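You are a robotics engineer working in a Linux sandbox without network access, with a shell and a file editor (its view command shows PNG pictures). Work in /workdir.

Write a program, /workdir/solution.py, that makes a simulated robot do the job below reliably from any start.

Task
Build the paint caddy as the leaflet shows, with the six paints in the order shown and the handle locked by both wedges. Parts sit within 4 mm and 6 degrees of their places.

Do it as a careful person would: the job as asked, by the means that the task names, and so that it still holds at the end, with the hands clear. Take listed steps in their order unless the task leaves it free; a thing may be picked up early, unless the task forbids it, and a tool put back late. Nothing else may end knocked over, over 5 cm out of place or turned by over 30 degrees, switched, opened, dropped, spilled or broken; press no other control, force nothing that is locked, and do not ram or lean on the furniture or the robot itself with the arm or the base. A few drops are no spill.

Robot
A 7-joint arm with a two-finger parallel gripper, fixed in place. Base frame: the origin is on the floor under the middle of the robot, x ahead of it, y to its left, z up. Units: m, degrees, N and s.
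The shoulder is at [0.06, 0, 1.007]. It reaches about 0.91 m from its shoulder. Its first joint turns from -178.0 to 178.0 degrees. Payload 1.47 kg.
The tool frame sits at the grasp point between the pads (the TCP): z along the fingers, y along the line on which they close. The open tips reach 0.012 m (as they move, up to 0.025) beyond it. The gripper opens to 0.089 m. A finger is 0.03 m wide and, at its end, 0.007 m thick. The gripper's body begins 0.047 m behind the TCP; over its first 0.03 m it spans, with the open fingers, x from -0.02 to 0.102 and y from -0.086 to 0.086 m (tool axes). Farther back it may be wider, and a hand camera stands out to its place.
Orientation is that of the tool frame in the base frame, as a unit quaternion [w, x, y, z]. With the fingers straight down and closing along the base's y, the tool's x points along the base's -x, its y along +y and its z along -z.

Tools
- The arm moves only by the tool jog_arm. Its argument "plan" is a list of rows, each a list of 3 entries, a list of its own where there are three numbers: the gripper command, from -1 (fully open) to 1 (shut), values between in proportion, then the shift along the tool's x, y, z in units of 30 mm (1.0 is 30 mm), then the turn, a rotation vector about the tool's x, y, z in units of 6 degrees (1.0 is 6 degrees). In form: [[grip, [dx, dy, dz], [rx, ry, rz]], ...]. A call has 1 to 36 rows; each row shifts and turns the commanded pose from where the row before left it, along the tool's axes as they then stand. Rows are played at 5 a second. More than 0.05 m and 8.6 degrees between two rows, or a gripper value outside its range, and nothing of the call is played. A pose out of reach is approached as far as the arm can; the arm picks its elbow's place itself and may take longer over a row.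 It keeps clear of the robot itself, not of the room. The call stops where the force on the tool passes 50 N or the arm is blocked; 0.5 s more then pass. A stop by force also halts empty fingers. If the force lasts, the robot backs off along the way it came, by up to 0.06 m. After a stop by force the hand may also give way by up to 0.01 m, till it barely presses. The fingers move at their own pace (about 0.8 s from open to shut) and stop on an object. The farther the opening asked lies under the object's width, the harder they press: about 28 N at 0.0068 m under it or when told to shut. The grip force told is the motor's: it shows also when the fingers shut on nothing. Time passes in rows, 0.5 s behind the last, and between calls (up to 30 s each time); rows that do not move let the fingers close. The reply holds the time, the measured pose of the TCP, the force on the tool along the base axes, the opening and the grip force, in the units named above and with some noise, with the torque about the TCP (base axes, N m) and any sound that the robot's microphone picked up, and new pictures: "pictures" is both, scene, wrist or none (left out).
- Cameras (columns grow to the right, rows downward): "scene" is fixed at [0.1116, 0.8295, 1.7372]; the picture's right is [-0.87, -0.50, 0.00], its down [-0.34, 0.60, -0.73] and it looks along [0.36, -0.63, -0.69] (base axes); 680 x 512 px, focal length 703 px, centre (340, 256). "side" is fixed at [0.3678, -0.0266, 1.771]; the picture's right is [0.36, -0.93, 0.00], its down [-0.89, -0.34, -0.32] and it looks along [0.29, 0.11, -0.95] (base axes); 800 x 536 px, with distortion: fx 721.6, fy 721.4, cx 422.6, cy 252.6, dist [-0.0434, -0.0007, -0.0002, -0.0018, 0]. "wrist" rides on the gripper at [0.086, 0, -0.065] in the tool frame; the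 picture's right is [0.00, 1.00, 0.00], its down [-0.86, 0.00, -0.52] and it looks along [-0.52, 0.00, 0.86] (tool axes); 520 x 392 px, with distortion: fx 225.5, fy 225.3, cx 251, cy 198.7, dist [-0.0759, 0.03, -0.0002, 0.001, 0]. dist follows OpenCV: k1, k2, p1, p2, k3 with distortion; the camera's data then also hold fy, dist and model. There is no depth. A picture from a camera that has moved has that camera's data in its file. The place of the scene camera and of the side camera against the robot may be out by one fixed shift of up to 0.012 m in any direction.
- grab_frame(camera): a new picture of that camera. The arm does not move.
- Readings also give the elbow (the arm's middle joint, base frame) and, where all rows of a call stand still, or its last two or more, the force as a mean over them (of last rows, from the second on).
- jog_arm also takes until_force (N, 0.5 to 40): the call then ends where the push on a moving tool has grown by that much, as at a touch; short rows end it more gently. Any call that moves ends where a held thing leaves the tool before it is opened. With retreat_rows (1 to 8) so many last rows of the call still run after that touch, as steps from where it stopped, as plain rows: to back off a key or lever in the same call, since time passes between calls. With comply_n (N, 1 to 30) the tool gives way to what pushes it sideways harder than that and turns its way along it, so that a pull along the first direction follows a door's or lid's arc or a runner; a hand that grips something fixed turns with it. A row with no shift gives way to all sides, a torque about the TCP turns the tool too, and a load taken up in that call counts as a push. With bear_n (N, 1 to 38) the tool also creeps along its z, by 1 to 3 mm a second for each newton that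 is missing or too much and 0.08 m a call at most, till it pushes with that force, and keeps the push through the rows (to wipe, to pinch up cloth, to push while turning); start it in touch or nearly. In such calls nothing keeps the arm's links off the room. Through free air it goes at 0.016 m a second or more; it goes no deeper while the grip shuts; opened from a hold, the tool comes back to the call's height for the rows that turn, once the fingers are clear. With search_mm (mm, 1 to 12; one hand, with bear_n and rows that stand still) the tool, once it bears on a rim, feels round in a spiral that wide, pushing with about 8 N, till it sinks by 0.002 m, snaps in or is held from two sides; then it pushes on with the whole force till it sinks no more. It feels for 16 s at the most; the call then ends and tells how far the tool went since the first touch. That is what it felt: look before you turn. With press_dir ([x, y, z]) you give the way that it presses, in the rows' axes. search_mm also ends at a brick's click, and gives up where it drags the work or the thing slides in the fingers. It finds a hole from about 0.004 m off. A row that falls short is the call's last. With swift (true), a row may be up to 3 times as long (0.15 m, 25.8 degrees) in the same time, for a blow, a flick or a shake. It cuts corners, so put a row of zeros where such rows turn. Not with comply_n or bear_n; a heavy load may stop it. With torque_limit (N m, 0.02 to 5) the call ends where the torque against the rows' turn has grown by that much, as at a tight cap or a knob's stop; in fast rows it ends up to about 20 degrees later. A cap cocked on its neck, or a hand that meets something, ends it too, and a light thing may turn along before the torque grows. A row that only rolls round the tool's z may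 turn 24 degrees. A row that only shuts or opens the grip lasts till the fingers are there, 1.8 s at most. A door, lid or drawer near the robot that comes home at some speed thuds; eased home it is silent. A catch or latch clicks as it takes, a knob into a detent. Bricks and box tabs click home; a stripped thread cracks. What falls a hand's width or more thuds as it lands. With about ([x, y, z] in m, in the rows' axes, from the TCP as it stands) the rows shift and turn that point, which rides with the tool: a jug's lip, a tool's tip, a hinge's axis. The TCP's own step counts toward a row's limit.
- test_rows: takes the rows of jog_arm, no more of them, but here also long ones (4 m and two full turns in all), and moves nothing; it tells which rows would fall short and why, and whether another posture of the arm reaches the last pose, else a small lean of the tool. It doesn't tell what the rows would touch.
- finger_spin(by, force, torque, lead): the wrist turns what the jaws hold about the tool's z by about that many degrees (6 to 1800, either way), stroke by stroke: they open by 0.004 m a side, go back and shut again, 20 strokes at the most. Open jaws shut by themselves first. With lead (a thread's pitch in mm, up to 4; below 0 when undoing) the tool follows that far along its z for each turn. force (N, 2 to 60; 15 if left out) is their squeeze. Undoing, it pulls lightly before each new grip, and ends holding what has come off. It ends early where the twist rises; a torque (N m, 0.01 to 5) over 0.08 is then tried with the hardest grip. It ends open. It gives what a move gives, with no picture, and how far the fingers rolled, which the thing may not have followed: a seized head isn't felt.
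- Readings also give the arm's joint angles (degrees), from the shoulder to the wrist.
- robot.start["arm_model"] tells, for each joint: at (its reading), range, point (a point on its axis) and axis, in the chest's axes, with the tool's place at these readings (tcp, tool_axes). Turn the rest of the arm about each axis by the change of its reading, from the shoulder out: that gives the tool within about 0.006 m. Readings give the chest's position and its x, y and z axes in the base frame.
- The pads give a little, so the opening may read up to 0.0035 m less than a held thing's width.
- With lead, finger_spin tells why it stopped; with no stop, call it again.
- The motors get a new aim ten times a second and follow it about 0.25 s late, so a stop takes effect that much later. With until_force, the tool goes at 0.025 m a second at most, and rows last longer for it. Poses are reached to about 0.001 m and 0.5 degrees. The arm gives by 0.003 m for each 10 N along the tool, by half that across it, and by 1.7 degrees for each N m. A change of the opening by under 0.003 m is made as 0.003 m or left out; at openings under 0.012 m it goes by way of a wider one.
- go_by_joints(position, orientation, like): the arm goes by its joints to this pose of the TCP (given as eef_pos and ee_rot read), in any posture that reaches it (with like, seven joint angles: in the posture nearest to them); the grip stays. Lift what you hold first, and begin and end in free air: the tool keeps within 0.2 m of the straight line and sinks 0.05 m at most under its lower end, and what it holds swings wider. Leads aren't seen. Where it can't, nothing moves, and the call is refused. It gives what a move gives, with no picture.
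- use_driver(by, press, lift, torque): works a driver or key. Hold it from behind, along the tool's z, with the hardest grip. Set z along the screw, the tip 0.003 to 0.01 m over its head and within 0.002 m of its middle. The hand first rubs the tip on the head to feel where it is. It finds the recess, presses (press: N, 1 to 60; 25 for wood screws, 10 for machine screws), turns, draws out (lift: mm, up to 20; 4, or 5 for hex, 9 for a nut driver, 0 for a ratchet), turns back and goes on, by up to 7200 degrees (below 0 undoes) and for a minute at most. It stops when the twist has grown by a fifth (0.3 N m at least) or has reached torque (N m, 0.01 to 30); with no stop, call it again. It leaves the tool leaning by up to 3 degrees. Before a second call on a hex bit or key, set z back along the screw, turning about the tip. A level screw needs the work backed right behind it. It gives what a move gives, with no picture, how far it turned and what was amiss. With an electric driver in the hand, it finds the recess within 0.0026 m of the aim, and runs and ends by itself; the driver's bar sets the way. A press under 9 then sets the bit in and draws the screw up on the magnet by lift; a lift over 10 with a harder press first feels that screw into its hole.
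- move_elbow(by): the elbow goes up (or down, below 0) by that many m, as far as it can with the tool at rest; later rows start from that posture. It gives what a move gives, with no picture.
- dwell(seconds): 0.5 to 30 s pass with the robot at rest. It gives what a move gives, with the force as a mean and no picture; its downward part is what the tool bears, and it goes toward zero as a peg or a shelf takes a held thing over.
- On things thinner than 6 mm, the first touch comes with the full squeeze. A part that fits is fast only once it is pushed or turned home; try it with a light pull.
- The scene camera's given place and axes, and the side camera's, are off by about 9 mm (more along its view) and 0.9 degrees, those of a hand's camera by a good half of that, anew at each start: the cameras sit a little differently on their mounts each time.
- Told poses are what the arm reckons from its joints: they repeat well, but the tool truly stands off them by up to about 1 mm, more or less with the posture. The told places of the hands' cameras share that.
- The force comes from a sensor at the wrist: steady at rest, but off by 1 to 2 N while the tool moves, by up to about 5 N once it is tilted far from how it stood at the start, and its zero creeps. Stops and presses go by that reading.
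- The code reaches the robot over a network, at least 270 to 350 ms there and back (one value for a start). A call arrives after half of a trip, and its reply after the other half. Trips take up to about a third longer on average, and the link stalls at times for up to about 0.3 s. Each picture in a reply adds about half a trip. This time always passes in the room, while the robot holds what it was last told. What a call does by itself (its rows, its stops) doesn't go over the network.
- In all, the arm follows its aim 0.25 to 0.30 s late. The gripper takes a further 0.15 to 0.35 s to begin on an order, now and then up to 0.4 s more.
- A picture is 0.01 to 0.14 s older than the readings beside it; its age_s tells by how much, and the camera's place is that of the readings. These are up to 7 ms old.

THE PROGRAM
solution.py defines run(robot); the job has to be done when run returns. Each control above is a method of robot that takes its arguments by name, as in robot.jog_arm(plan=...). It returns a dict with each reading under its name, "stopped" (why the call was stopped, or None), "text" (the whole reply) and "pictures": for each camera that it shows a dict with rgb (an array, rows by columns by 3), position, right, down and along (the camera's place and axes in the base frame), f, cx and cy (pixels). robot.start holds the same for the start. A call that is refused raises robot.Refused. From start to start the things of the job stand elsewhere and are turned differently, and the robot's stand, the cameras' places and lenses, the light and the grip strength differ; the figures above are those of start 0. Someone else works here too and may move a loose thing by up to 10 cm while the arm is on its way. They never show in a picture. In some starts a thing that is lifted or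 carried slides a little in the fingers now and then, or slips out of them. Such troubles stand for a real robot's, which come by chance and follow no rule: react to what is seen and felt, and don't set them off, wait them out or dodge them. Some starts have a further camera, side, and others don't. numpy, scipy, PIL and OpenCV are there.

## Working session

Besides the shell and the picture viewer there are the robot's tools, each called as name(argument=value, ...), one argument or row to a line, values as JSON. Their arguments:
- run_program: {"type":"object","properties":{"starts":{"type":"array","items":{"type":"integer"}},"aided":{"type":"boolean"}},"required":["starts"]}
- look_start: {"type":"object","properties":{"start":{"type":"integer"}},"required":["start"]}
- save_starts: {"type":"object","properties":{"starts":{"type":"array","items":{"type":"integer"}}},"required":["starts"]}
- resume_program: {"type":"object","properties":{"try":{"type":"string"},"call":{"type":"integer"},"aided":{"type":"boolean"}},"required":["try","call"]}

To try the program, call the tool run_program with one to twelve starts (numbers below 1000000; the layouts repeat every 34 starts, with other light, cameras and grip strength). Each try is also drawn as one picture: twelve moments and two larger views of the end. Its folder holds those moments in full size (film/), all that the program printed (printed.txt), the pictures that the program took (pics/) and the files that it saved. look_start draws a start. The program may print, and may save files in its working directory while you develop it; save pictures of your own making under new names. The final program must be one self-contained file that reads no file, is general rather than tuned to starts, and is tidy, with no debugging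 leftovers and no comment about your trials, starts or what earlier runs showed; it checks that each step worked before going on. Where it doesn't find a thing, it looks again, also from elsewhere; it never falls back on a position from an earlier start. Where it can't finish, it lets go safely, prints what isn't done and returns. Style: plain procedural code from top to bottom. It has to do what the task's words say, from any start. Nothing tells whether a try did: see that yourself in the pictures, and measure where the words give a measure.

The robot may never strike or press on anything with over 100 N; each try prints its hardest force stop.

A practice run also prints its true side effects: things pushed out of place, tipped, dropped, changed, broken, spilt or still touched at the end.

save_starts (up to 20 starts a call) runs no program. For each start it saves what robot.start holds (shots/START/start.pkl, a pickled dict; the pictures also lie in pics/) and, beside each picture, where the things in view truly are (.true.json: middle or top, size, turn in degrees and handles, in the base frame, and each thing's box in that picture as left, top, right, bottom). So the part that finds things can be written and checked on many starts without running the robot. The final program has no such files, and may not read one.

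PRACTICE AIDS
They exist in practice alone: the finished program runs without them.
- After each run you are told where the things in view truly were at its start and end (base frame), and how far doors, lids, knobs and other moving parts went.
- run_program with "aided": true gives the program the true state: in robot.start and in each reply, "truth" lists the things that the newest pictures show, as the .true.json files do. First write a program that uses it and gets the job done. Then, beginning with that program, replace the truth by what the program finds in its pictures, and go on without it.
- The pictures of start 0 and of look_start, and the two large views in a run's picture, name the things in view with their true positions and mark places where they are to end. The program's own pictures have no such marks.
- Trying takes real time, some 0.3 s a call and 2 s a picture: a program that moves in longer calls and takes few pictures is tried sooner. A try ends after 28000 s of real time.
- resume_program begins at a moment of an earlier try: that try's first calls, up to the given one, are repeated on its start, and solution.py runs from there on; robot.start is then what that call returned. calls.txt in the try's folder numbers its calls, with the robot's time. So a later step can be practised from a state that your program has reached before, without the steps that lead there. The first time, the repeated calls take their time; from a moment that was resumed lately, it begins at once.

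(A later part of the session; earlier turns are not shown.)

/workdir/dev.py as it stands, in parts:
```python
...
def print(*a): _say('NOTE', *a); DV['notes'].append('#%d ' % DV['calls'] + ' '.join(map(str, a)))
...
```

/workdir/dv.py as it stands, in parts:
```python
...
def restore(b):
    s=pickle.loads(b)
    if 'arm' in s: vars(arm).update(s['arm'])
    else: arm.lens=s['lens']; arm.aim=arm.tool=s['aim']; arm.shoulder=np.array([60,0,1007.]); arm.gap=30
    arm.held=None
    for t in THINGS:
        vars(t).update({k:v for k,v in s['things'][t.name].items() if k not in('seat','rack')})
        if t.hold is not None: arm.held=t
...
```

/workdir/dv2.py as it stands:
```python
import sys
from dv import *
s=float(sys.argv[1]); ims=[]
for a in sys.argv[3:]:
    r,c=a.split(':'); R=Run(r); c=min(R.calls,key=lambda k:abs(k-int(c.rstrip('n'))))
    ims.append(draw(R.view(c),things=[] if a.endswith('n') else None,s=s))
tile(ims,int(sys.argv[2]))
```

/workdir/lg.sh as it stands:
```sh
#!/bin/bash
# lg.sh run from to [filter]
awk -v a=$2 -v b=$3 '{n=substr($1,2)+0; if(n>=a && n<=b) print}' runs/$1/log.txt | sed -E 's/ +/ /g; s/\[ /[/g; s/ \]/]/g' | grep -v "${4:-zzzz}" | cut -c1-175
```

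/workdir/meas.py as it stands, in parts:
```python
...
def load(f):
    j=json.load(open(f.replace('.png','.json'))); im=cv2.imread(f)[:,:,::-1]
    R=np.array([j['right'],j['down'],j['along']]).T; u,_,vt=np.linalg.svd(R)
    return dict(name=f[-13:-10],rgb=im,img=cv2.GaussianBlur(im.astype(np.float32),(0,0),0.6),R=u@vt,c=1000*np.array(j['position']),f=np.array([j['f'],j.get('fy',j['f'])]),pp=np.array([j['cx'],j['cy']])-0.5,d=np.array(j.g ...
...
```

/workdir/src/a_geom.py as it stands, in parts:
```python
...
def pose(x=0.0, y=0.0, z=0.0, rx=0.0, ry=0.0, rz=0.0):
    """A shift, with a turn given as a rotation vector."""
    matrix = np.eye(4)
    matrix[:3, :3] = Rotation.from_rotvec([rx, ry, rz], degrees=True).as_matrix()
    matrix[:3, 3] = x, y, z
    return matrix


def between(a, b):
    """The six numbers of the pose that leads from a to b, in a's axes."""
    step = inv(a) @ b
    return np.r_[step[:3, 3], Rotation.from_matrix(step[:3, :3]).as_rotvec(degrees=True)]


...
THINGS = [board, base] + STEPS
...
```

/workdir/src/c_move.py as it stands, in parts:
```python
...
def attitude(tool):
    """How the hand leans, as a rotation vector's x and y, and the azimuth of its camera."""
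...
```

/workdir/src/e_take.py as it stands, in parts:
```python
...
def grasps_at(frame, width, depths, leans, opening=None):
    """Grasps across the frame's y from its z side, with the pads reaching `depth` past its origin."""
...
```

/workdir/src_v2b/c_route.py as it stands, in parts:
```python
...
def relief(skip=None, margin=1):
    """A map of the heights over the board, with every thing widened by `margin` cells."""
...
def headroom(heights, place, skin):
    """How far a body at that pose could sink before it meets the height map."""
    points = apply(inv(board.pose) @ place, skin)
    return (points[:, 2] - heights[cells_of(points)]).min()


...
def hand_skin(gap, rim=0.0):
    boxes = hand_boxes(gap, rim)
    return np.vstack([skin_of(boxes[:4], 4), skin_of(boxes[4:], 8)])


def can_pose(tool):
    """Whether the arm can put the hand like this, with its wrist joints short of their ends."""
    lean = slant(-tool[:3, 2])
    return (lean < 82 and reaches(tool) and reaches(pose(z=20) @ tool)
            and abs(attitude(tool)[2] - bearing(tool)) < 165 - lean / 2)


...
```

```bash
cd /workdir && cat t11.py; grep -n "NOTE\|TAKE\|PUT\|SETTLED\|INJECT" runs/025_start19/log.txt | sed -E 's/ +/ /g' | cut -c1-200 | tail -32; echo; grep -n "NOTE\|TAKE\|PUT\|SETTLED\|INJECT" runs/025_start33/log.txt | sed -E 's/ +/ /g' | cut -c1-200 | tail -14
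```

```text
from dv import *
import sys,collections
restore(open(f'runs/{sys.argv[1]}/state_{sys.argv[2]}.pkl','rb').read())
thing=[t for t in THINGS if t.name.startswith(sys.argv[3])][0]; thing.lost=False
tight, roomy, with_it, ways = relief(thing, 1), relief(thing, 4), relief(), []
n=0;why=collections.Counter()
for way in other_grasps(thing.shape):
    tool = thing.pose @ way.slack @ way.tool
    if tool[2,2]<-0.1:
        n+=1
        a,b=fits(tight, tool, way), fits(with_it, tool @ pose(z=-45), way)
        why[(way.width,'pose',bool(can_pose(tool)),'tight',bool(a),'back',bool(b))]+=1
        if a and b: ways.append((way,tool))
print(n,len(ways)); print(*sorted(why.items()),sep='\n')
for w,t in ways[:6]: print(between(np.eye(4),w.tool), w.width, attitude(t))
410:#550 t1371 NOTE green paint: the hand does not get round it
416:#565 t1402 SETTLED mid [-71.13 128.54 17.48] rot [-123.89 8.13 -123.64] slant 90 height None
418:#565 t1402 TAKE green paint tool [ 15.39 0. 15.61 -0. -60. 0. ] w 34 47 slack 0.0 att [ 6.32 -29.96 -2.22]
424:#575 t1431 PUT green paint [-120.16 127.37 16.44 127.27 -0.02 127.27] att [ 0.03 -29.71 0.05]
433:#594 t1472 SETTLED mid [-69.84 134.61 17.04] rot [-123.84 6.57 -124.22] slant 90 height None
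435:#594 t1472 TAKE green paint tool [ 10.84 0. 35. 127.28 0. -127.28] w 34 47 slack 0.0 att [ 6.2 -0.16 180.16]
439:#601 t1495 NOTE green paint: the hand does not get round it
445:#616 t1525 SETTLED mid [-69.64 134.49 17.1 ] rot [124.52 1.88 128.19] slant 88 height None
447:#616 t1525 TAKE green paint tool [ 10.84 0. 35. -0. -90. -0. ] w 34 47 slack 0.0 att [-1.75 -1.66 0.04]
453:#626 t1556 PUT green paint [-120. 141.24 16.54 127.26 -0.04 127.26] att [ 0. -0.03 0.05]
462:#645 t1594 SETTLED mid [-69.34 142.23 17.23] rot [-125.94 2.79 -126.04] slant 90 height None
464:#645 t1594 TAKE green paint tool [ 10.84 0. 18. 127.28 0. -127.28] w 34 47 slack 0.0 att [ 2.55 -0.04 180.05]
470:#655 t1623 PUT green paint [-120.06 141.19 16.52 127.28 -0. 127.28] att [ 0. 0.02 180.04]
479:#674 t1665 SETTLED mid [-70.21 141.16 17.61] rot [123.47 7.6 123. ] slant 90 height None
481:#674 t1665 TAKE green paint tool [ 10.84 0. 35. -0. -90. -0. ] w 34 47 slack 0.0 att [-7.45 0.24 -0.34]
487:#684 t1694 PUT green paint [-120.06 141.39 16.53 127.28 -0. 127.28] att [ 0. -0.14 0.05]
497:#703 t1732 SETTLED mid [-70.06 148.58 17.11] rot [-125.46 5. -125.24] slant 90 height None
499:#703 t1732 TAKE green paint tool [ 10.84 0. 18. 127.28 0. -127.28] w 34 47 slack 0.0 att [ 4.17 0.09 179.67]
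505:#713 t1760 PUT green paint [-120.1 155.38 16.38 127.27 -0.02 127.27] att [ 0. 0.22 180.05]
515:#732 t1801 SETTLED mid [-69.76 151.99 17.21] rot [-127.22 0.88 -126.72] slant 90 height None
517:#732 t1801 TAKE green paint tool [ 10.84 0. 18. -0. -90. -0. ] w 34 47 slack 0.0 att [ 0.71 0.23 -0.16]
523:#742 t1831 PUT green paint [-120.37 155.16 16.28 -127.22 -0.13 -127.22] att [0. 0.1 0.05]
533:#761 t1869 SETTLED mid [-70.72 160.34 17.09] rot [126.72 -0.18 127.67] slant 90 height None
535:#761 t1869 TAKE green paint tool [ 10.84 0. 35. 127.28 0. -127.28] w 34 47 slack 0.0 att [ 0. -0.42 179.79]
539:#768 t1892 NOTE green paint: the hand does not get round it
545:#783 t1922 SETTLED mid [-70.28 160.42 17.33] rot [-124.86 5.19 -125.34] slant 90 height None
547:#783 t1922 TAKE green paint tool [ 21.39 0. 52.61 -0. -60. 0. ] w 34 47 slack 0.0 att [ 3.98 -30.24 -1.41]
553:#793 t1952 PUT green paint [-120.08 155.25 16.34 -127.28 -0. -127.28] att [ 0.03 -30.18 0.06]
562:#812 t1990 SETTLED mid [-70.41 154.75 16.92] rot [123.2 6.68 124.83] slant 89 height None
564:#812 t1990 TAKE green paint tool [ 10.84 0. 35. 127.28 0. -127.28] w 34 47 slack 0.0 att [ -6.26 -0.74 179.92]
567:#818 t2010 NOTE green paint: the hand does not get round it
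568:#820 t2014 NOTE Not done: green paint, blue paint, purple paint, red paint, orange paint, yellow paint, handle, left wedge, right wedge

399:#370 t976 NOTE yellow paint: there is no way to stand it up
405:#383 t1011 SETTLED mid [-98.71 22.95 17.39] rot [-60.96 -72.61 -55.87] slant 90 height None
407:#383 t1011 NOTE yellow paint: there is no way to stand it up
413:#396 t1045 SETTLED mid [-98.59 22.7 17.53] rot [-54.98 -78.71 -63.45] slant 89 height None
415:#396 t1045 NOTE yellow paint: there is no way to stand it up
421:#409 t1079 SETTLED mid [-98.6 22.84 17.54] rot [-58.43 -75.04 -59. ] slant 90 height None
423:#409 t1079 NOTE yellow paint: there is no way to stand it up
429:#422 t1114 SETTLED mid [-98.49 22.77 17.39] rot [-55.61 -78.45 -62.49] slant 90 height None
431:#422 t1114 NOTE yellow paint: there is no way to stand it up
437:#435 t1148 SETTLED mid [-98.62 22.77 17.26] rot [-59.61 -73.39 -57.66] slant 89 height None
439:#435 t1148 NOTE yellow paint: there is no way to stand it up
445:#448 t1182 SETTLED mid [-98.78 22.74 17.23] rot [-54.27 -78.81 -64.09] slant 89 height None
447:#448 t1182 NOTE yellow paint: there is no way to stand it up
448:#448 t1182 NOTE Not done: yellow paint, handle, left wedge, right wedge
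```

```bash
cd /workdir && python t11.py 025_start19 616 green; python t11.py 025_start33 383 yellow; python dv2.py 1 3 025_start19:608 025_start19:610 025_start19:600 025_start33:376 025_start33:378 025_start33:380
```

```text
1144 26
((25.5, 'pose', False, 'tight', False, 'back', False), 288)
((25.5, 'pose', True, 'tight', False, 'back', False), 50)
((25.5, 'pose', True, 'tight', False, 'back', True), 12)
((25.5, 'pose', True, 'tight', True, 'back', True), 2)
((34, 'pose', False, 'tight', False, 'back', False), 562)
((34, 'pose', True, 'tight', False, 'back', False), 146)
((34, 'pose', True, 'tight', False, 'back', True), 59)
((34, 'pose', True, 'tight', True, 'back', False), 1)
((34, 'pose', True, 'tight', True, 'back', True), 24)
[  16.84    0.     18.    127.28    0.   -127.28] 34 [ -1.75  -1.66 180.04]
[ 16.84   0.    18.    -0.   -90.    -0.  ] 34 [-1.75 -1.66  0.04]
[ 16.26  -4.36  18.   -11.77 -89.44 -11.77] 34 [-16.75  -1.63  -0.18]
[ 21.39   0.    15.61  -0.   -60.     0.  ] 34 [ -1.56 -31.67   0.51]
[ 20.66   5.54  15.61   7.85 -59.64  13.6 ] 34 [ 12.11 -31.87  -3.32]
[ 20.82   0.    12.15  -0.   -45.     0.  ] 34 [ -1.34 -46.67   0.77]
1124 0
((25.5, 'pose', False, 'tight', False, 'back', False), 64)
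((25.5, 'pose', True, 'tight', False, 'back', False), 222)
((25.5, 'pose', True, 'tight', False, 'back', True), 58)
((34, 'pose', False, 'tight', False, 'back', False), 118)
((34, 'pose', True, 'tight', False, 'back', False), 535)
((34, 'pose', True, 'tight', False, 'back', True), 127)
```

View /workdir/pics/a.png

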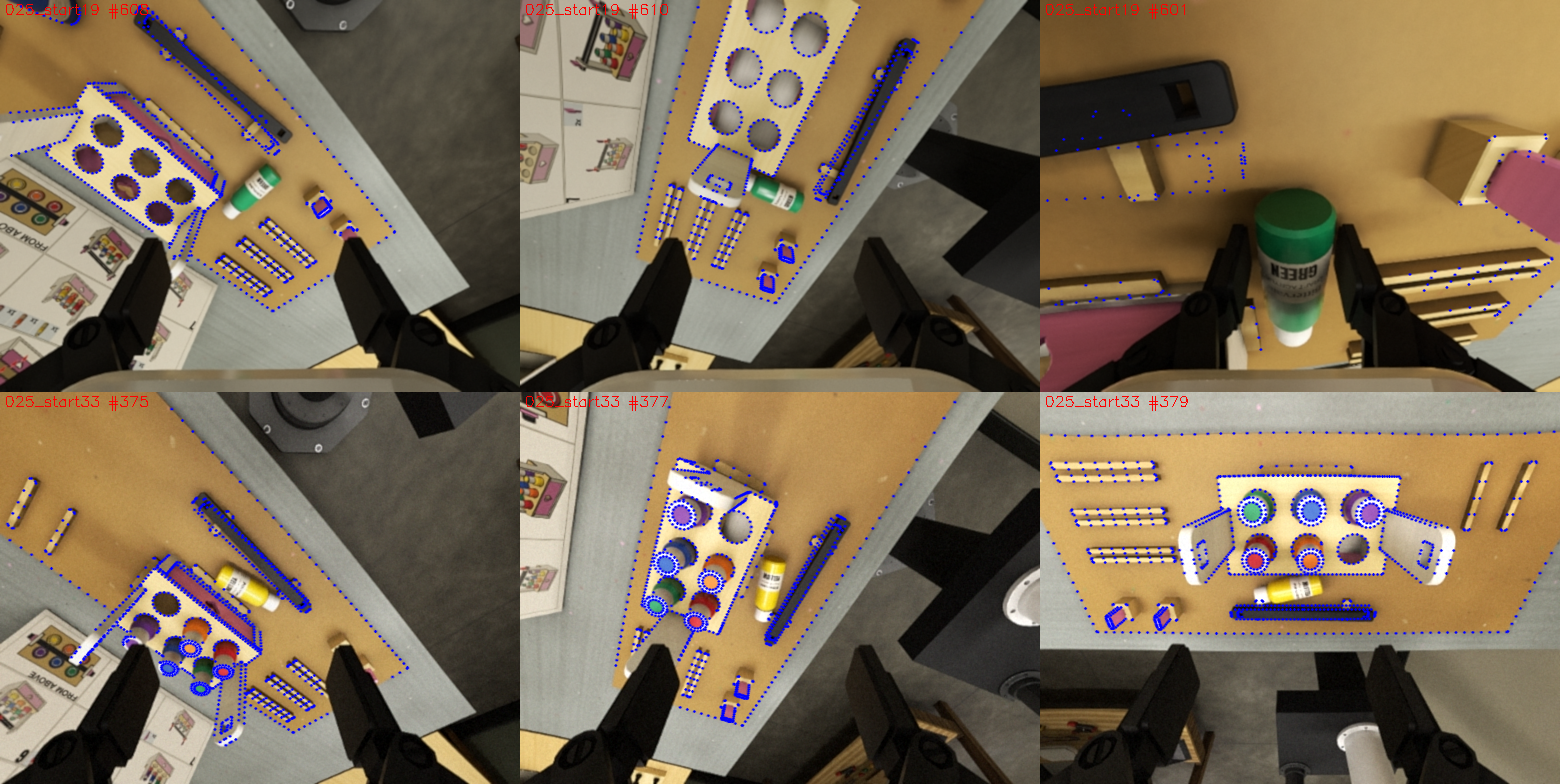

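```bash
cd /workdir && for r in runs/0[12]*; do [ -f $r/log.txt ] && awk -v r=$r '/slipped out/{p=$0; w=1} w&&/SETTLED/{print r, substr(p,1,45), "->", $0; w=0}' $r/log.txt; done | sed -E 's/ +/ /g; s/NOTE //; s/: it sl[a-z ]*//' | cut -c6-170; echo; echo injected paints; for r in runs/02*; do [ -f $r/log.txt ] && awk -v r=$r '/INJECT/{q=$0} /paint: injected/{p=$0; w=1} w&&/SETTLED/{print r, q, "->", $0; w=0}' $r/log.txt; done | sed -E 's/ +/ /g; s/#[0-9]+ t[0-9]+//g; s/rot \[[^]]*\]//' | cut -c6-170
```

```text
021_start4 #149 t384 green paint-> #164 t413 SETTLED mid [ -32.04 -192.13 50. ] rot [ 0. 0. -109.97] slant 0 height 0.03011985506263129
022_start16 #31 t82 front side-> #46 t111 SETTLED mid [-85.11 231.97 4.34] rot [ 128.71 0.49 -125.61] slant 91 height None
022_start19 #61 t164 back side-> #76 t194 SETTLED mid [43.62 0.54 34.2 ] rot [ -0. -0. -150.11] slant 0 height 9.151228937968975
022_start20 #415 t1088 right wedge-> #430 t1115 SETTLED mid [ -66.97 -147.78 26.78] rot [ -0. 0. -179.89] slant 0 height 0
022_start22 #456 t1175 right wedge-> #471 t1205 SETTLED mid [-142.65 -45.72 26.46] rot [-0. 0. -0.37] slant 0 height 0
022_start31 #155 t427 blue paint-> #170 t454 SETTLED mid [ -91.52 -144.47 50.09] rot [ 0. 0. -85.84] slant 0 height 0
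022_start7 #57 t164 back side-> #72 t194 SETTLED mid [51.61 -1.35 12.42] rot [-105.49 -37.85 -103.57] slant 91 height None
022_start9 #223 t609 red paint-> #238 t638 SETTLED mid [-98.64 -21.06 49.79] rot [ -0. -0. -82.99] slant 0 height 0
022_start9 #388 t1016 right wedge-> #403 t1044 SETTLED mid [-144.68 53.01 27.09] rot [ -0. -0. -179.04] slant 0 height 0
023_start16 #146 t379 divider-> #161 t409 SETTLED mid [-39.64 218.22 15.58] rot [ -0.07 -89.32 -0.1 ] slant 89 height None
023_start16 #218 t574 divider-> #233 t603 SETTLED mid [-77.44 11.09 25.41] rot [ 0. -0. 179.31] slant 0 height 0.21780431615677673
023_start27 #346 t857 green paint-> #361 t887 SETTLED mid [-147.25 -324.63 50.23] rot [ -0. -0. -171.31] slant 0 height 0
023_start27 #494 t1256 yellow paint-> #509 t1286 SETTLED mid [ -75.62 -253.73 50.24] rot [ -0. -0. -91.5] slant 0 height 0
023_start27 #712 t1786 right wedge-> #727 t1814 SETTLED mid [-138.88 51.86 27.19] rot [ 0. -0. -0.82] slant 0 height 0
023_start29 #230 t611 divider-> #245 t640 SETTLED mid [ 6.18 253.41 25.48] rot [ -11.85 -0.2 -179.6 ] slant 8 height None
025_start12 #111 t290 divider-> #126 t319 SETTLED mid [ 66.2 251.89 25.27] rot [-0. -0. -0.25] slant 0 height 0
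025_start12 #205 t548 green paint-> #220 t578 SETTLED mid [ -72.95 -133.79 50.03] rot [ 0. 0. -28.13] slant 0 height 0

injected paints
023_start13  INJECT [ -90.83 -174.42 25.88 0.1 -0.11 0.36] ->  SETTLED mid [ -98.81 -111.26 18.56]  slant 91 height None
023_start29  INJECT [ -84.83 -362.8 45.6 -0.16 -0.16 0.04] ->  SETTLED mid [ -95.33 -358.19 49.63]  slant 0 height 0
023_start29  INJECT [-106.69 -140.47 25.67 0.12 -0.11 0.01] ->  SETTLED mid [-107.66 -126.05 49.75]  slant 0 height 0
023_start3  INJECT [-78.91 54.89 91.32 0.16 -0.08 -0.31] ->  SETTLED mid [-84.89 55.19 48.35]  slant 39 height None
023_start31  INJECT [-98.05 -65.74 26.08 -0. -0.16 -0.02] ->  SETTLED mid [-98.66 -58.22 50.16]  slant 0 height 0
023_start32  INJECT [ -99.45 -143.71 24.81 -0.08 -0. 0.16] ->  SETTLED mid [ -99.58 -138.41 50.05]  slant 0 height 0
023_start32  INJECT [ -98.63 -113.73 25.87 -0.08 -0.08 -0.24] ->  SETTLED mid [ -70.57 -132.6 18.06]  slant 89 height None
025_start10  INJECT [ -30.99 -291.19 25.45 -0.16 0.08 0.26] ->  SETTLED mid [ -32.06 -289.67 50.11]  slant 0 height 0
025_start13  INJECT [ -99.8 -119.44 25.46 0. 0.08 -0.01] ->  SETTLED mid [ -99.96 -112.59 50.08]  slant 0 height 0.049324679549090276
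025_start19  INJECT [ 2.57 53.39 92.4 -0. -0.09 -0.03] ->  SETTLED mid [-115.23 62.51 28.42]  slant 109 height None
025_start28  INJECT [-90.94 -53.35 25.32 -0. 0.34 -0.01] ->  SETTLED mid [-91.07 -50.41 49.43]  slant 0 height 0
025_start33  INJECT [-76.84 -54.05 91.7 -0. -0.16 -0.22] ->  SETTLED mid [-98.47 22.5 17.64]  slant 90 height None
025_start5  INJECT [-92.82 -32.43 26.06 0.01 -0. -0.18] ->  SETTLED mid [-93. -27.02 50.07]  slant 0 height 0.045850839745297134
025_start8  INJECT [-98.95 -88.69 26.06 0. 0.01 -0.07] ->  SETTLED mid [-97.73 -86.3 49.46]  slant 0 height 0
025_start8  INJECT [-50.89 -0.54 91.85 -0.12 0. 0.07] ->  SETTLED mid [-47.42 0.25 115.81]  slant 0 height 65.65406752902462
```

```bash
cd /workdir && cat > t21.py <<'EOF'
from dv import *
import sys,collections
restore(open(f'runs/{sys.argv[1]}/state_{sys.argv[2]}.pkl','rb').read())
thing=[t for t in THINGS if t.name.startswith(sys.argv[3])][0]; thing.lost=False
tight=relief(thing,1); t0=relief(thing,0)
res=[]
for extra in (13,9,6):
  ways=[]
  for z,width in ((12,34),(25,34),(40,34),(58,34),(88,25.5)):
    ways+=grasps_at(pose(z=z,ry=90),width,(4,7),(-60,-45,-30,0,30,45),width+extra)
  best=[]
  for w in ways:
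    for k in range(0,360,5):
        tool=thing.pose@pose(rz=k)@w.tool
        if tool[2,2]<-0.3 and can_pose(tool) and abs(tool[2,1])<0.5:
            best.append((min(headroom(tight,tool,hand_skin(round(g))) for g in (w.opening,w.width)),min(headroom(t0,tool,hand_skin(round(g))) for g in (w.opening,w.width)),w.width,between(np.eye(4),w.tool)[:3].round(),attitude(tool).round()))
  best.sort(key=lambda b:-b[0]); print(extra,sum(b[0]>0.4 for b in best),sum(b[1]>0.4 for b in best)); print(*best[:4],sep='\n')
EOF
python t21.py 025_start33 383 yellow
```

```text
13 2 3
(np.float64(1.8681025512265599), np.float64(1.8681788451718724), 25.5, array([ 22.,   0., 100.]), array([-63.,  -1., -62.]))
(np.float64(1.1617461623714433), np.float64(2.2080630168279924), 25.5, array([ 22.,   0., 100.]), array([-64.,   2., -59.]))
(np.float64(-1.4608174071320974), np.float64(1.085728950952955), 25.5, array([ 19.,   0., 100.]), array([-64.,   2., -59.]))
(np.float64(-2.9920261187555504), np.float64(-2.344551419719945), 25.5, array([ 22.,   0., 100.]), array([-60.,  -6., -68.]))
9 0 10
(np.float64(-1.0466069928135049), np.float64(-0.1762113672933836), 25.5, array([ 22.,   0., 100.]), array([-62.,  -4., -65.]))
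(np.float64(-1.4194554267376738), np.float64(1.5842651678150403), 34, array([24.,  0., 14.]), array([-26., -21., -80.]))
(np.float64(-1.4194554267376809), np.float64(1.5842651678150332), 34, array([24.,  0., 14.]), array([-26., -21., 100.]))
(np.float64(-1.853600967442027), np.float64(2.4518326969215956), 25.5, array([ 19.,   0., 100.]), array([-63.,  -1., -62.]))
6 5 36
(np.float64(1.8880494995465469), np.float64(4.891772001447894), 34, array([21.,  0., 14.]), array([-26., -21., -80.]))
(np.float64(1.8880494995465398), np.float64(4.891772001447887), 34, array([21.,  0., 14.]), array([-26., -21., 100.]))
(np.float64(1.7689009604808987), np.float64(8.275624635587754), 34, array([24.,  0., 14.]), array([-26., -21., -80.]))
(np.float64(1.7689009604808916), np.float64(8.275624635587754), 34, array([24.,  0., 14.]), array([-26., -21., 100.]))
```

```bash
cd /workdir && grep -n "NOTE\|=====" runs/025_start21/log.txt | cut -c1-120 | head -20; ./lg.sh 025_start21 60 130 "fit base" | cut -c1-170 | head -70
```

```text
9:#21 t56 ===== front side
26:#32 t90 NOTE front side: injected drop
66:#68 t174 ===== back side
111:#106 t270 NOTE back side: it does not go home
144:#131 t343 NOTE back side: it does not go home
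176:#156 t420 NOTE back side: it does not go home
208:#181 t494 NOTE back side: it does not go home
240:#206 t569 NOTE back side: it does not go home
272:#231 t643 NOTE back side: it does not go home
304:#256 t718 NOTE back side: it does not go home
336:#282 t794 NOTE back side: it does not go home
341:#289 t825 NOTE Not done: back side, divider, deck, green paint, blue paint, purple paint, red paint, orange paint, y
#60 t156 HELD truth-est [-0.45 0.22 -0.79] yaw -90.0 tilt 0 est [0.02 0.04 0.12]
#60 t156 hold [0.05 0.02 -0. 0.02 0. -0.03] sup 0.95 slid 0.1 turned 0.1 
#61 t158 move ok [-46.64 -0.27 62.6 0. 0.07 0.21] err [-0.27 0.42 0.4 0.07 0. -0.21] F [0.1, -0.3, -0.4] [0.05, 0.02, 0.01]
#62 t162 move ok [-46.84 -0.07 50.9 0. 0.07 0.21] err [-0.07 0.22 0.1 0.07 0. -0.21] F [-0.3, -0.3, -0.6] [0.05, -0.04, 0.0]
#63 t165 move ok [-46.43 -0.07 13.2 0. 0.07 0.21] err [-0.07 0.62 -0.2 0.07 0. -0.21] F [0.0, -0.4, -1.0] [0.05, 0.0, 0.01]
#64 t167 move STOP [-46.33 -0.07 9.2 0. 0.07 0.21] err [-0.07 0.72 0.02 0.07 0. -0.21] F [0.2, -0.4, 0.4] [0.04, 0.04, 0.01]
#68 t174 truth caddy side [-46. -0.16 34.89] -90.0 0
#68 t174 fit front side [0.1 -0.01 -0.37 0.14 -0.01 -0.09] sup 0.87 [-46.6 -0.03 8.69 0.14 -0.01 0.]
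#68 t174 fit front side [-0.01 0. -0.14 0. -0. -0.] sup 0.87 [-46.61 -0.03 8.92 0. -0. 0.]
#68 t174 fit front side [-0. -0.05 -0.13 0. -0. 0.] sup 0.86 [-46.61 -0.08 8.79 0. -0. 0.]
#68 t174 --- step
#68 t174 ===== back side
#68 t174 --- step
#68 t174 TAKE back side tool [-0. -0.93 56.21 -119.27 -119.27 -15.7] w 6 22.0 slack 0.0 att [15. 0.01 90.06]
#74 t186 fit back side [0.16 -0. -0.01 -0. 0. -0.2] sup 0.94 [9.64 254.88 0.04 -0. -0. -0.17]
#74 t186 fit back side [0. 0.01 -0.01 -0. 0. -0.] sup 0.94 [9.64 254.89 0.03 -0. -0. -0.17]
#74 t186 fit back side [0.16 -0. -0.01 -0. 0. -0.2] sup 0.94 [9.64 254.88 0.04 -0. -0. -0.17]
#74 t186 fit back side [0. 0.01 -0.01 -0. 0. -0.] sup 0.94 [9.64 254.89 0.03 -0. -0. -0.17]
#76 t191 move ok [9.45 254.17 56.48 11.97 -11.86 89.07] err [0.26 -0.19 -0.19 0.07 0.19 0.2] F [0.2, -0.5, -0.5] [0.1, 0.02, 0.01]
#77 t192 fit back side [0.16 -0. 0.06 -0. 0. 0.11] sup 0.80 [9.8 254.89 0.11 -0. -0. -0.06]
#77 t192 fit back side [-0. 0.19 0.01 -0. 0. 0.] sup 0.80 [9.8 255.08 0.13 -0. -0. -0.06]
#77 t192 fit back side [0.17 -0. -0.04 0. 0. 0.12] sup 0.72 [9.81 255.59 0.01 -0. -0. -0.05]
#77 t192 fit back side [-0.01 -0.46 -0.06 0. -0. -0.02] sup 0.80 [9.8 255.13 -0.04 0. -0. -0.07]
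#79 t195 shut 5.9 27.3 [-0.1, -0.5, -0.3]
#80 t198 move ok [9.7 252.88 14.83 0. 0.06 0.15] err [0.54 -0.04 -0.06 0.11 0.19 -0.18] F [0.1, -0.2, -0.7] [0.05, 0.01, 0.0]
#80 t198 PUT back side [-15.57 251.86 0.06 -0. -0. 0.01] att [15.19 0.01 90.04]
#80 t198 ROUTE 0s 6 [10 252 31 0] [2 252 31 0] [-4 252 31 0] [-10 252 31 0] [-16 252 19 0] [-16 252 19 0] [-16 252 19 0]
#81 t201 move ok [-15.21 251.79 20.13 0. 0.06 0.15] err [0.14 0.43 -0.77 0.09 0. -0.11] F [0.0, -0.3, -0.7] [0.06, -0.01, -0.01]
#82 t205 move STOP [-15.7 252.49 0.03 0. 0.06 0.15] err [0.6 -0.07 0.22 0.09 0. -0.11] F [0.1, -0.4, -0.2] [0.06, -0.02, 0.0]
#84 t209 --- step
#84 t209 TAKE back side tool [0. 0. 44. 127.28 127.28 0.] w 6 26 slack 0.0 att [0. 0. 90.04]
#90 t218 truth caddy side [-15.25 252.88 25.98] -90.0 0
#90 t218 fit back side [0.18 0. -0.15 0. 0. 0.13] sup 0.87 [-15.39 251.86 -0.09 -0. -0. 0.15]
#90 t218 fit back side [-0. 0. 0.12 -0. -0. 0.01] sup 0.99 [-15.4 252.86 0.03 -0. -0. 0.15]
#90 t218 fit back side [0.18 0. 0.15 0. -0. 0.14] sup 0.97 [-15.4 253.26 0.2 -0. -0. 0.15]
#90 t218 fit back side [0. -0.32 0.08 0. -0. 0.] sup 0.99 [-15.4 252.94 0.28 -0. -0. 0.15]
#92 t225 move ok [-15.15 252.88 44.48 -0. -0. 90.3] err [0.01 0.25 -0.46 -0. -0. -0.15] F [0.4, 0.3, 0.2] [-0.05, 0.05, 0.0]
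#93 t226 fit back side [0.12 -0. 0.21 0. 0. -0.07] sup 0.83 [-15.28 252.86 0.26 0. -0. 0.08]
#93 t226 fit back side [0. -0.21 0.06 -0. 0. 0.] sup 0.92 [-15.27 252.65 0.33 0. -0. 0.08]
#93 t226 fit back side [0.13 0. 0.12 0. 0. -0.06] sup 0.66 [-15.27 256.36 0.18 0. -0. 0.09]
#93 t226 fit back side [-0.01 0.24 0.04 -0. 0. -0.01] sup 0.94 [-15.27 252.6 0.22 -0. -0. 0.08]
#95 t229 shut 5.9 27.4 [0.1, -0.1, -0.3]
#95 t229 ROUTE 0s 64 [-15 253 19 0] [-58 204 31 0] [-97 156 19 0] [-97 108 19 0] [-97 60 19 0] [-79 12 39 0] [-40 9 78 30] [8 -3 79 30] [47 0 77 30]
#98 t252 move ok [47.49 0.27 76.73 -1.31 -3.77 30.06] err [0.04 0.59 0.65 0.08 -0.03 -0.07] F [0.4, -0.2, -0.2] [0.03, 0.05, 0.01]
#99 t253 HELD truth-est [-0.45 -0.53 -1.14] yaw -60.0 tilt 4 est [-1.28 -3.7 30.08]
#99 t253 hold [-0.13 0.07 0. 0.02 -0. -0.02] sup 0.83 slid 0.1 turned 0.0 
#100 t257 move ok [46.91 0.53 72.17 -0.33 -3.55 -0.02] err [0.62 0.04 0.82 0.25 -0.12 0.01] F [0.1, -0.4, -0.5] [0.06, 0.01, 0.01]
#101 t258 HELD truth-est [-0.65 0.32 -0.99] yaw -90.0 tilt 4 est [-0.33 -3.61 -0.01]
#101 t258 hold [0.11 0.03 -0. 0.08 -0. -0.08] sup 0.88 slid 0.1 turned 0.1 
#102 t260 move ok [46.47 -0.22 63.51 -0.33 -3.47 0.04] err [-0.13 -0.38 -0.54 -0.08 -0.14 -0.04] F [-0.1, -0.4, -0.5] [0.06, -0.02, 0.02]
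#103 t263 move ok [47.17 -0.12 51.61 -0.33 -3.47 0.04] err [0.02 -0.51 -0.61 -0.28 -0.15 -0.04] F [0.0, -0.4, -0.4] [0.06, -0.04, 0.01]
#104 t266 move STOP [47.05 0.18 34.98 -0.33 -2.66 -0.04] err [0.34 -0.43 -0.07 0.28 -0.16 0.04] F [-0.3, -0.2, -1.7] [-0.03, 0.09, -0.04]
#105 t268 move STOP [47.31 0.04 34.58 -0.25 -2.74 0.04] err [0.14 -0.24 -0. 0.2 -0.08 -0.04] F [0.4, -0.4, -0.3] [0.08, 0.14, 0.0]
#106 t270 move STOP [46.81 0.04 34.28 -0.25 -2.74 0.04] err [0.14 -0.75 -0.07 0.19 -0.08 -0.04] F [1.2, -0.7, 0.1] [0.12, 0.1, 0.0]
#106 t270 NOTE back side: it does not go home
#106 t270 --- step
#106 t270 PUT back side [-90.25 0.14 -0.16 0. 0. -0.1] att [0. -0.1 89.94]
#106 t270 ROUTE 0s 25 [48 0 79 0] [31 0 187 0] [13 0 193 0] [-5 0 193 0] [-23 0 193 0] [-41 0 79 0] [-59 0 79 0] [-77 0 38 0] [-90 0 19 0] [-90 0 19 0]
#108 t289 move ok [-91.03 -0.47 19.32 0.08 0.34 0.12] err [-0.68 -0.52 -0.47 0.34 0.08 -0.23] F [0.0, -0.2, -0.5] [0.03, 0.0, 0.0]
#109 t294 move STOP [-90.67 -0.04 -0.19 -0. 0.26 0.04] err [-0.18 -0.22 -0.05 0.26 -0. -0.14] F [0.4, -0.3, 0.1] [0.01, 0.02, 0.02]
#111 t298 --- step
#111 t298 TAKE back side tool [0. 0. 44. 127.28 127.28 0.] w 6 26 slack 0.0 att [0. 0. 90.04]
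#117 t306 truth caddy side [-90.1 -0.79 25.77] -90.0 0
#117 t306 fit back side [-0.44 0. 0.13 0. -0. 0.15] sup 1.00 [-90.69 0.14 -0.03 0. 0. 0.05]
#117 t306 fit back side [0. -0.11 0.09 0. 0. 0.] sup 1.00 [-90.69 0.04 0.06 0. 0. 0.05]
#117 t306 fit back side [-0.43 0. -0.05 -0. -0. 0.15] sup 0.90 [-90.69 -0.56 -0.21 0. 0. 0.05]
#117 t306 fit back side [-0. 0.03 0.12 -0. 0. -0.] sup 1.00 [-90.69 -0.03 -0.09 0. 0. 0.04]
#119 t312 move ok [-90.39 0.01 43.47 0.12 0.13 89.94] err [-0.03 0.29 0.59 0.16 -0. 0.11] F [0.3, -0.8, 0.2] [0.11, 0.03, 0.0]
#120 t312 fit back side [-0.02 -0. 0.03 -0. 0. -0.04] sup 0.91 [-90.71 0.04 -0.13 0. 0. 0.01]
#120 t312 fit back side [0. 0.06 0.03 -0. 0. 0.] sup 0.92 [-90.71 0.1 -0.1 0. 0. 0.01]
```

```bash
cd /workdir && for r in runs/02[0-3]_start2 runs/02[0-3]_start21 runs/02[0-3]_start27 runs/01*_start21 runs/01*_start2; do [ -f $r/log.txt ] && { echo $r; awk '/===== back side/{p=1} /===== divider/{p=0} p&&/move/' $r/log.txt | tail -5 | sed -E 's/ +/ /g' | cut -c1-150; }; done; python - <<'EOF'
import json,glob
for s in range(34):
    f=glob.glob(f'/workdir/shots/{s}/pics/*scene*.true.json')
    if f:
        t=json.load(open(f[0])); t=t if isinstance(t,list) else t.get('things',t)
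        for o in t:
            if 'base' in o['name']: print(s,o.get('centre') or o.get('middle'),o.get('yaw'),end='; ')
EOF
```

```text
runs/021_start2
#73 t204 move ok [46.66 -0.19 78.65 -1.15 -3.66 30.12] err [-0.06 -0.37 -0.66 -0.03 0.06 -0.13] F [-0.3, -0.3, 0.9] [0.05, -0.04, 0.0]
#75 t208 move ok [46.57 0.82 69.24 -0.34 -3.76 -0.29] err [ 0.91 -0.54 -0.27 -0.16 -0.13 0.29] F [0.0, 0.0, 0.7] [0.01, -0.03, -0.01]
#77 t211 move ok [46.59 -0.67 62.07 -0.26 -3.68 -0.37] err [-0.64 -0.5 0.91 -0.29 -0.06 0.37] F [0.4, 0.0, 0.3] [0.01, 0.03, -0.01]
#78 t214 move ok [47.11 -0.05 50.94 -0.09 -3.03 -0.29] err [-0.09 -0.27 0.05 0.16 0.1 0.3 ] F [0.1, -0.3, 0.2] [0.06, 0.0, 0.0]
#79 t217 move STOP [46.57 -0.15 36.63 -0.09 -2.7 -0.29] err [-0.17 -0.89 0.08 0.34 0.09 0.3 ] F [-0.1, -0.4, -0.3] [0.07, 0.09, 0.01]
runs/021_start21
#73 t193 move ok [47.6 -1.15 77.17 -1.3 -4.04 29.83] err [-1.2 -0.2 0.45 -0.16 -0.11 0.16] F [0.3, -0.5, -0.7] [0.07, 0.04, 0.01]
#75 t197 move ok [46.43 0.21 67.98 -0.23 -3.51 0.21] err [ 0.25 -0.57 0.98 0.08 -0.05 -0.21] F [0.2, -0.1, -1.6] [0.02, 0.01, 0.0]
#77 t199 move ok [46.83 0.06 62.99 -0.4 -3.53 0.12] err [ 0.21 -0.1 0. -0.13 -0.22 -0.12] F [-0.1, -0.2, -0.7] [0.03, -0.01, 0.01]
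#78 t203 move ok [47.54 0.36 51.28 0.01 -3.28 0.04] err [ 0.26 -0.01 -0.26 -0.09 0.17 -0.03] F [0.0, -0.2, -0.6] [0.04, -0.03, -0.02]
#79 t205 move STOP [46.91 0.48 36.15 -0.24 -2.72 0.04] err [ 0.57 -0.58 -0.16 0.24 -0.08 -0.04] F [0.3, -0.4, -1.1] [0.07, 0.04, 0.03]
runs/023_start27
#234 t571 move ok [47.3 0.31 73.53 -0.17 -4.28 -0.1 ] err [ 0.52 0.06 -0.51 -0.28 -0.22 0.09] F [-0.8, 0.8, -0.4] [-0.09, -0.1, -0.02]
#236 t575 move ok [46.56 -0. 62.91 -0.01 -4.15 -0.15] err [ 0.05 -0.58 0.07 -0.35 -0.05 0.14] F [-0.2, 0.4, -0.1] [-0.06, -0.02, -0.02]
#237 t579 move ok [47.2 0.14 50.57 -0.17 -3.66 -0.15] err [ 0.34 -0.45 0.42 -0.06 -0.21 0.14] F [0.1, 0.1, -0.2] [-0.03, -0.09, 0.01]
#238 t583 move ok [47.06 0.25 14.12 -0.17 -2.69 -0.07] err [ 0.42 -0.82 -1.15 0.11 -0.2 0.06] F [-0.9, 0.4, -1.2] [-0.05, 0.07, 0.0]
#239 t585 move STOP [47.57 0.14 12.82 -0.17 -2.69 -0.23] err [ 0.32 -0.39 0.05 0.11 -0.2 0.22] F [1.0, 0.4, 0.3] [-0.03, 0.08, -0.01]
runs/019_start2
#77 t194 move ok [46.33 0.12 75.91 -1.06 -3.84 29.9 ] err [ 0.32 -0.62 1.04 -0.05 0.19 0.1 ] F [0.0, -0.1, 0.2] [0.02, -0.01, 0.0]
#79 t198 move ok [46.5 0.4 68.18 -0.22 -3.42 0.29] err [ 0.4 -0.42 0.79 0.17 0. -0.29] F [0.1, -0.5, -0.1] [0.08, -0.01, 0.01]
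#81 t201 move ok [46.82 -0.52 63.41 -0.22 -3.42 0.04] err [-0.51 0.01 -0.41 -0.02 -0.02 -0.04] F [-0.1, -0.1, 0.2] [0.02, -0.03, 0.0]
#82 t205 move ok [47.53 -0.02 51.01 -0.22 -3.42 0.04] err [ 0.03 -0.14 0.01 -0.22 -0.04 -0.04] F [0.4, 0.0, 0.2] [0.03, -0.02, 0.02]
#83 t207 move STOP [46.98 -0. 36.68 -0.46 -2.69 0.04] err [ 0.25 -0.49 0.05 0.28 -0.29 -0.05] F [-0.6, -0.2, -0.9] [0.02, 0.05, 0.01]
0 [0.692, 0.06, 0.836] -90.0; 3 [0.642, 0.06, 0.836] -90.0; 4 [0.592, 0.01, 0.836] -90.0; 5 [0.642, 0.11, 0.836] -90.0; 6 [0.592, 0.11, 0.836] -90.0; 8 [0.642, 0.16, 0.836] -90.0; 10 [0.642, 0.16, 0.836] -90.0; 11 [0.592, 0.11, 0.836] -90.0; 13 [0.642, 0.11, 0.836] -90.0; 14 [0.642, 0.06, 0.836] -90.0; 16 [0.692, 0.06, 0.836] -90.0; 17 [0.692, 0.11, 0.836] -90.0; 20 [0.692, 0.01, 0.836] -90.0; 22 [0.642, 0.01, 0.836] -90.0; 24 [0.592, 0.06, 0.836] -90.0; 26 [0.692, 0.11, 0.836] -90.0; 29 [0.592, 0.01, 0.836] -90.0; 30 [0.692, 0.06, 0.836] -90.0; 31 [0.592, 0.16, 0.836] -90.0; 33 [0.592, 0.16, 0.836] -90.0; 
```

```bash
cd /workdir && for s in 1 5 8; do echo == $s; grep -B14 "deck: the fingers have missed" runs/025_start$s/log.txt | grep "TAKE\|shut\|SETTLED\|truth\|move\|NOTE" | sed -E 's/ +/ /g' | cut -c1-170; done
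```

```text
== 1
#153 t408 NOTE deck: injected drop
#158 t416 truth bottle deck [ -36.23 -107.8 95.46] -165.0 77
#168 t436 SETTLED mid [ -36.44 -108.41 94.53] rot [-47.8 -74.24 91.51] slant 77 height None
#168 t436 TAKE deck tool [ 0.05 -27.04 24.97 -166.43 62.23 8.72] w 49 64 slack 0.0 att [ 22.65 -69.26 66.46]
#175 t465 move ok [ -49.71 -114.93 126. -19.81 -74.04 56.95] err [-0.65 0.51 0.46 0.13 0.12 -0.04] F [-1.3, -5.8, 2.6] [0.21, 0.35, 0.88]
#178 t469 shut 19.1 3.3 [-2.0, -8.0, 2.2]
#179 t471 NOTE deck: the fingers have missed it
== 5
#148 t390 move ok [ -0.4 -171.73 202.1 -0.1 -0.01 40.78] err [-0.91 0.34 0.05 -0.1 -0.07 0.22] F [-0.4, 0.2, -0.1] [-0.02, -0.04, 0.0]
#148 t390 NOTE deck: injected drop
#153 t397 truth bottle deck [ 12.32 -214.08 11.99] -91.0 5
#163 t416 SETTLED mid [ 12.05 -214.21 12.35] rot [ 0.1 8.56 178.68] slant 5 height None
#163 t416 TAKE deck tool [ 0. 0.59 28.04 120.95 -120.95 12.71] w 24.4 39.4 slack 0.0 att [ 6.5 -0.12 88.84]
#169 t439 move ok [ 12.06 -212.12 37. 4.96 -5.21 88.64] err [ 0.21 -0.02 0.25 0.07 0.04 0.16] F [-0.8, 0.4, -0.3] [-0.04, -0.12, -0.01]
#172 t443 shut 10.4 27.8 [-0.1, 1.2, 3.0]
#173 t445 NOTE deck: the fingers have missed it
== 8
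#137 t362 move ok [ 0.09 -108.05 207.45 -0.12 0.24 41.26] err [-0.47 -0.21 0.05 -0.02 0. -0.26] F [-0.4, -0.4, 0.6] [0.01, -0.01, -0.01]
#137 t362 NOTE deck: injected drop
#142 t370 truth bottle deck [ -32.22 -109.84 94.96] -156.0 77
#152 t390 SETTLED mid [ -33.36 -110.49 94.58] rot [-43.56 -80.18 98.17] slant 78 height None
#152 t390 TAKE deck tool [ 0.05 -27.04 24.97 -166.43 62.23 8.72] w 49 64 slack 0.0 att [ 33.36 -65.62 75.53]
#159 t415 move ok [ -46.18 -118.61 125.22 -14.63 -76.89 64.1 ] err [ 0.09 -0.33 0.6 0.06 -0.13 0.04] F [-2.0, 1.2, 0.3] [-0.05, -0.05, -0.28]
#162 t420 shut 3.5 8.7 [-2.3, -1.9, 0.5]
#163 t422 NOTE deck: the fingers have missed it
```

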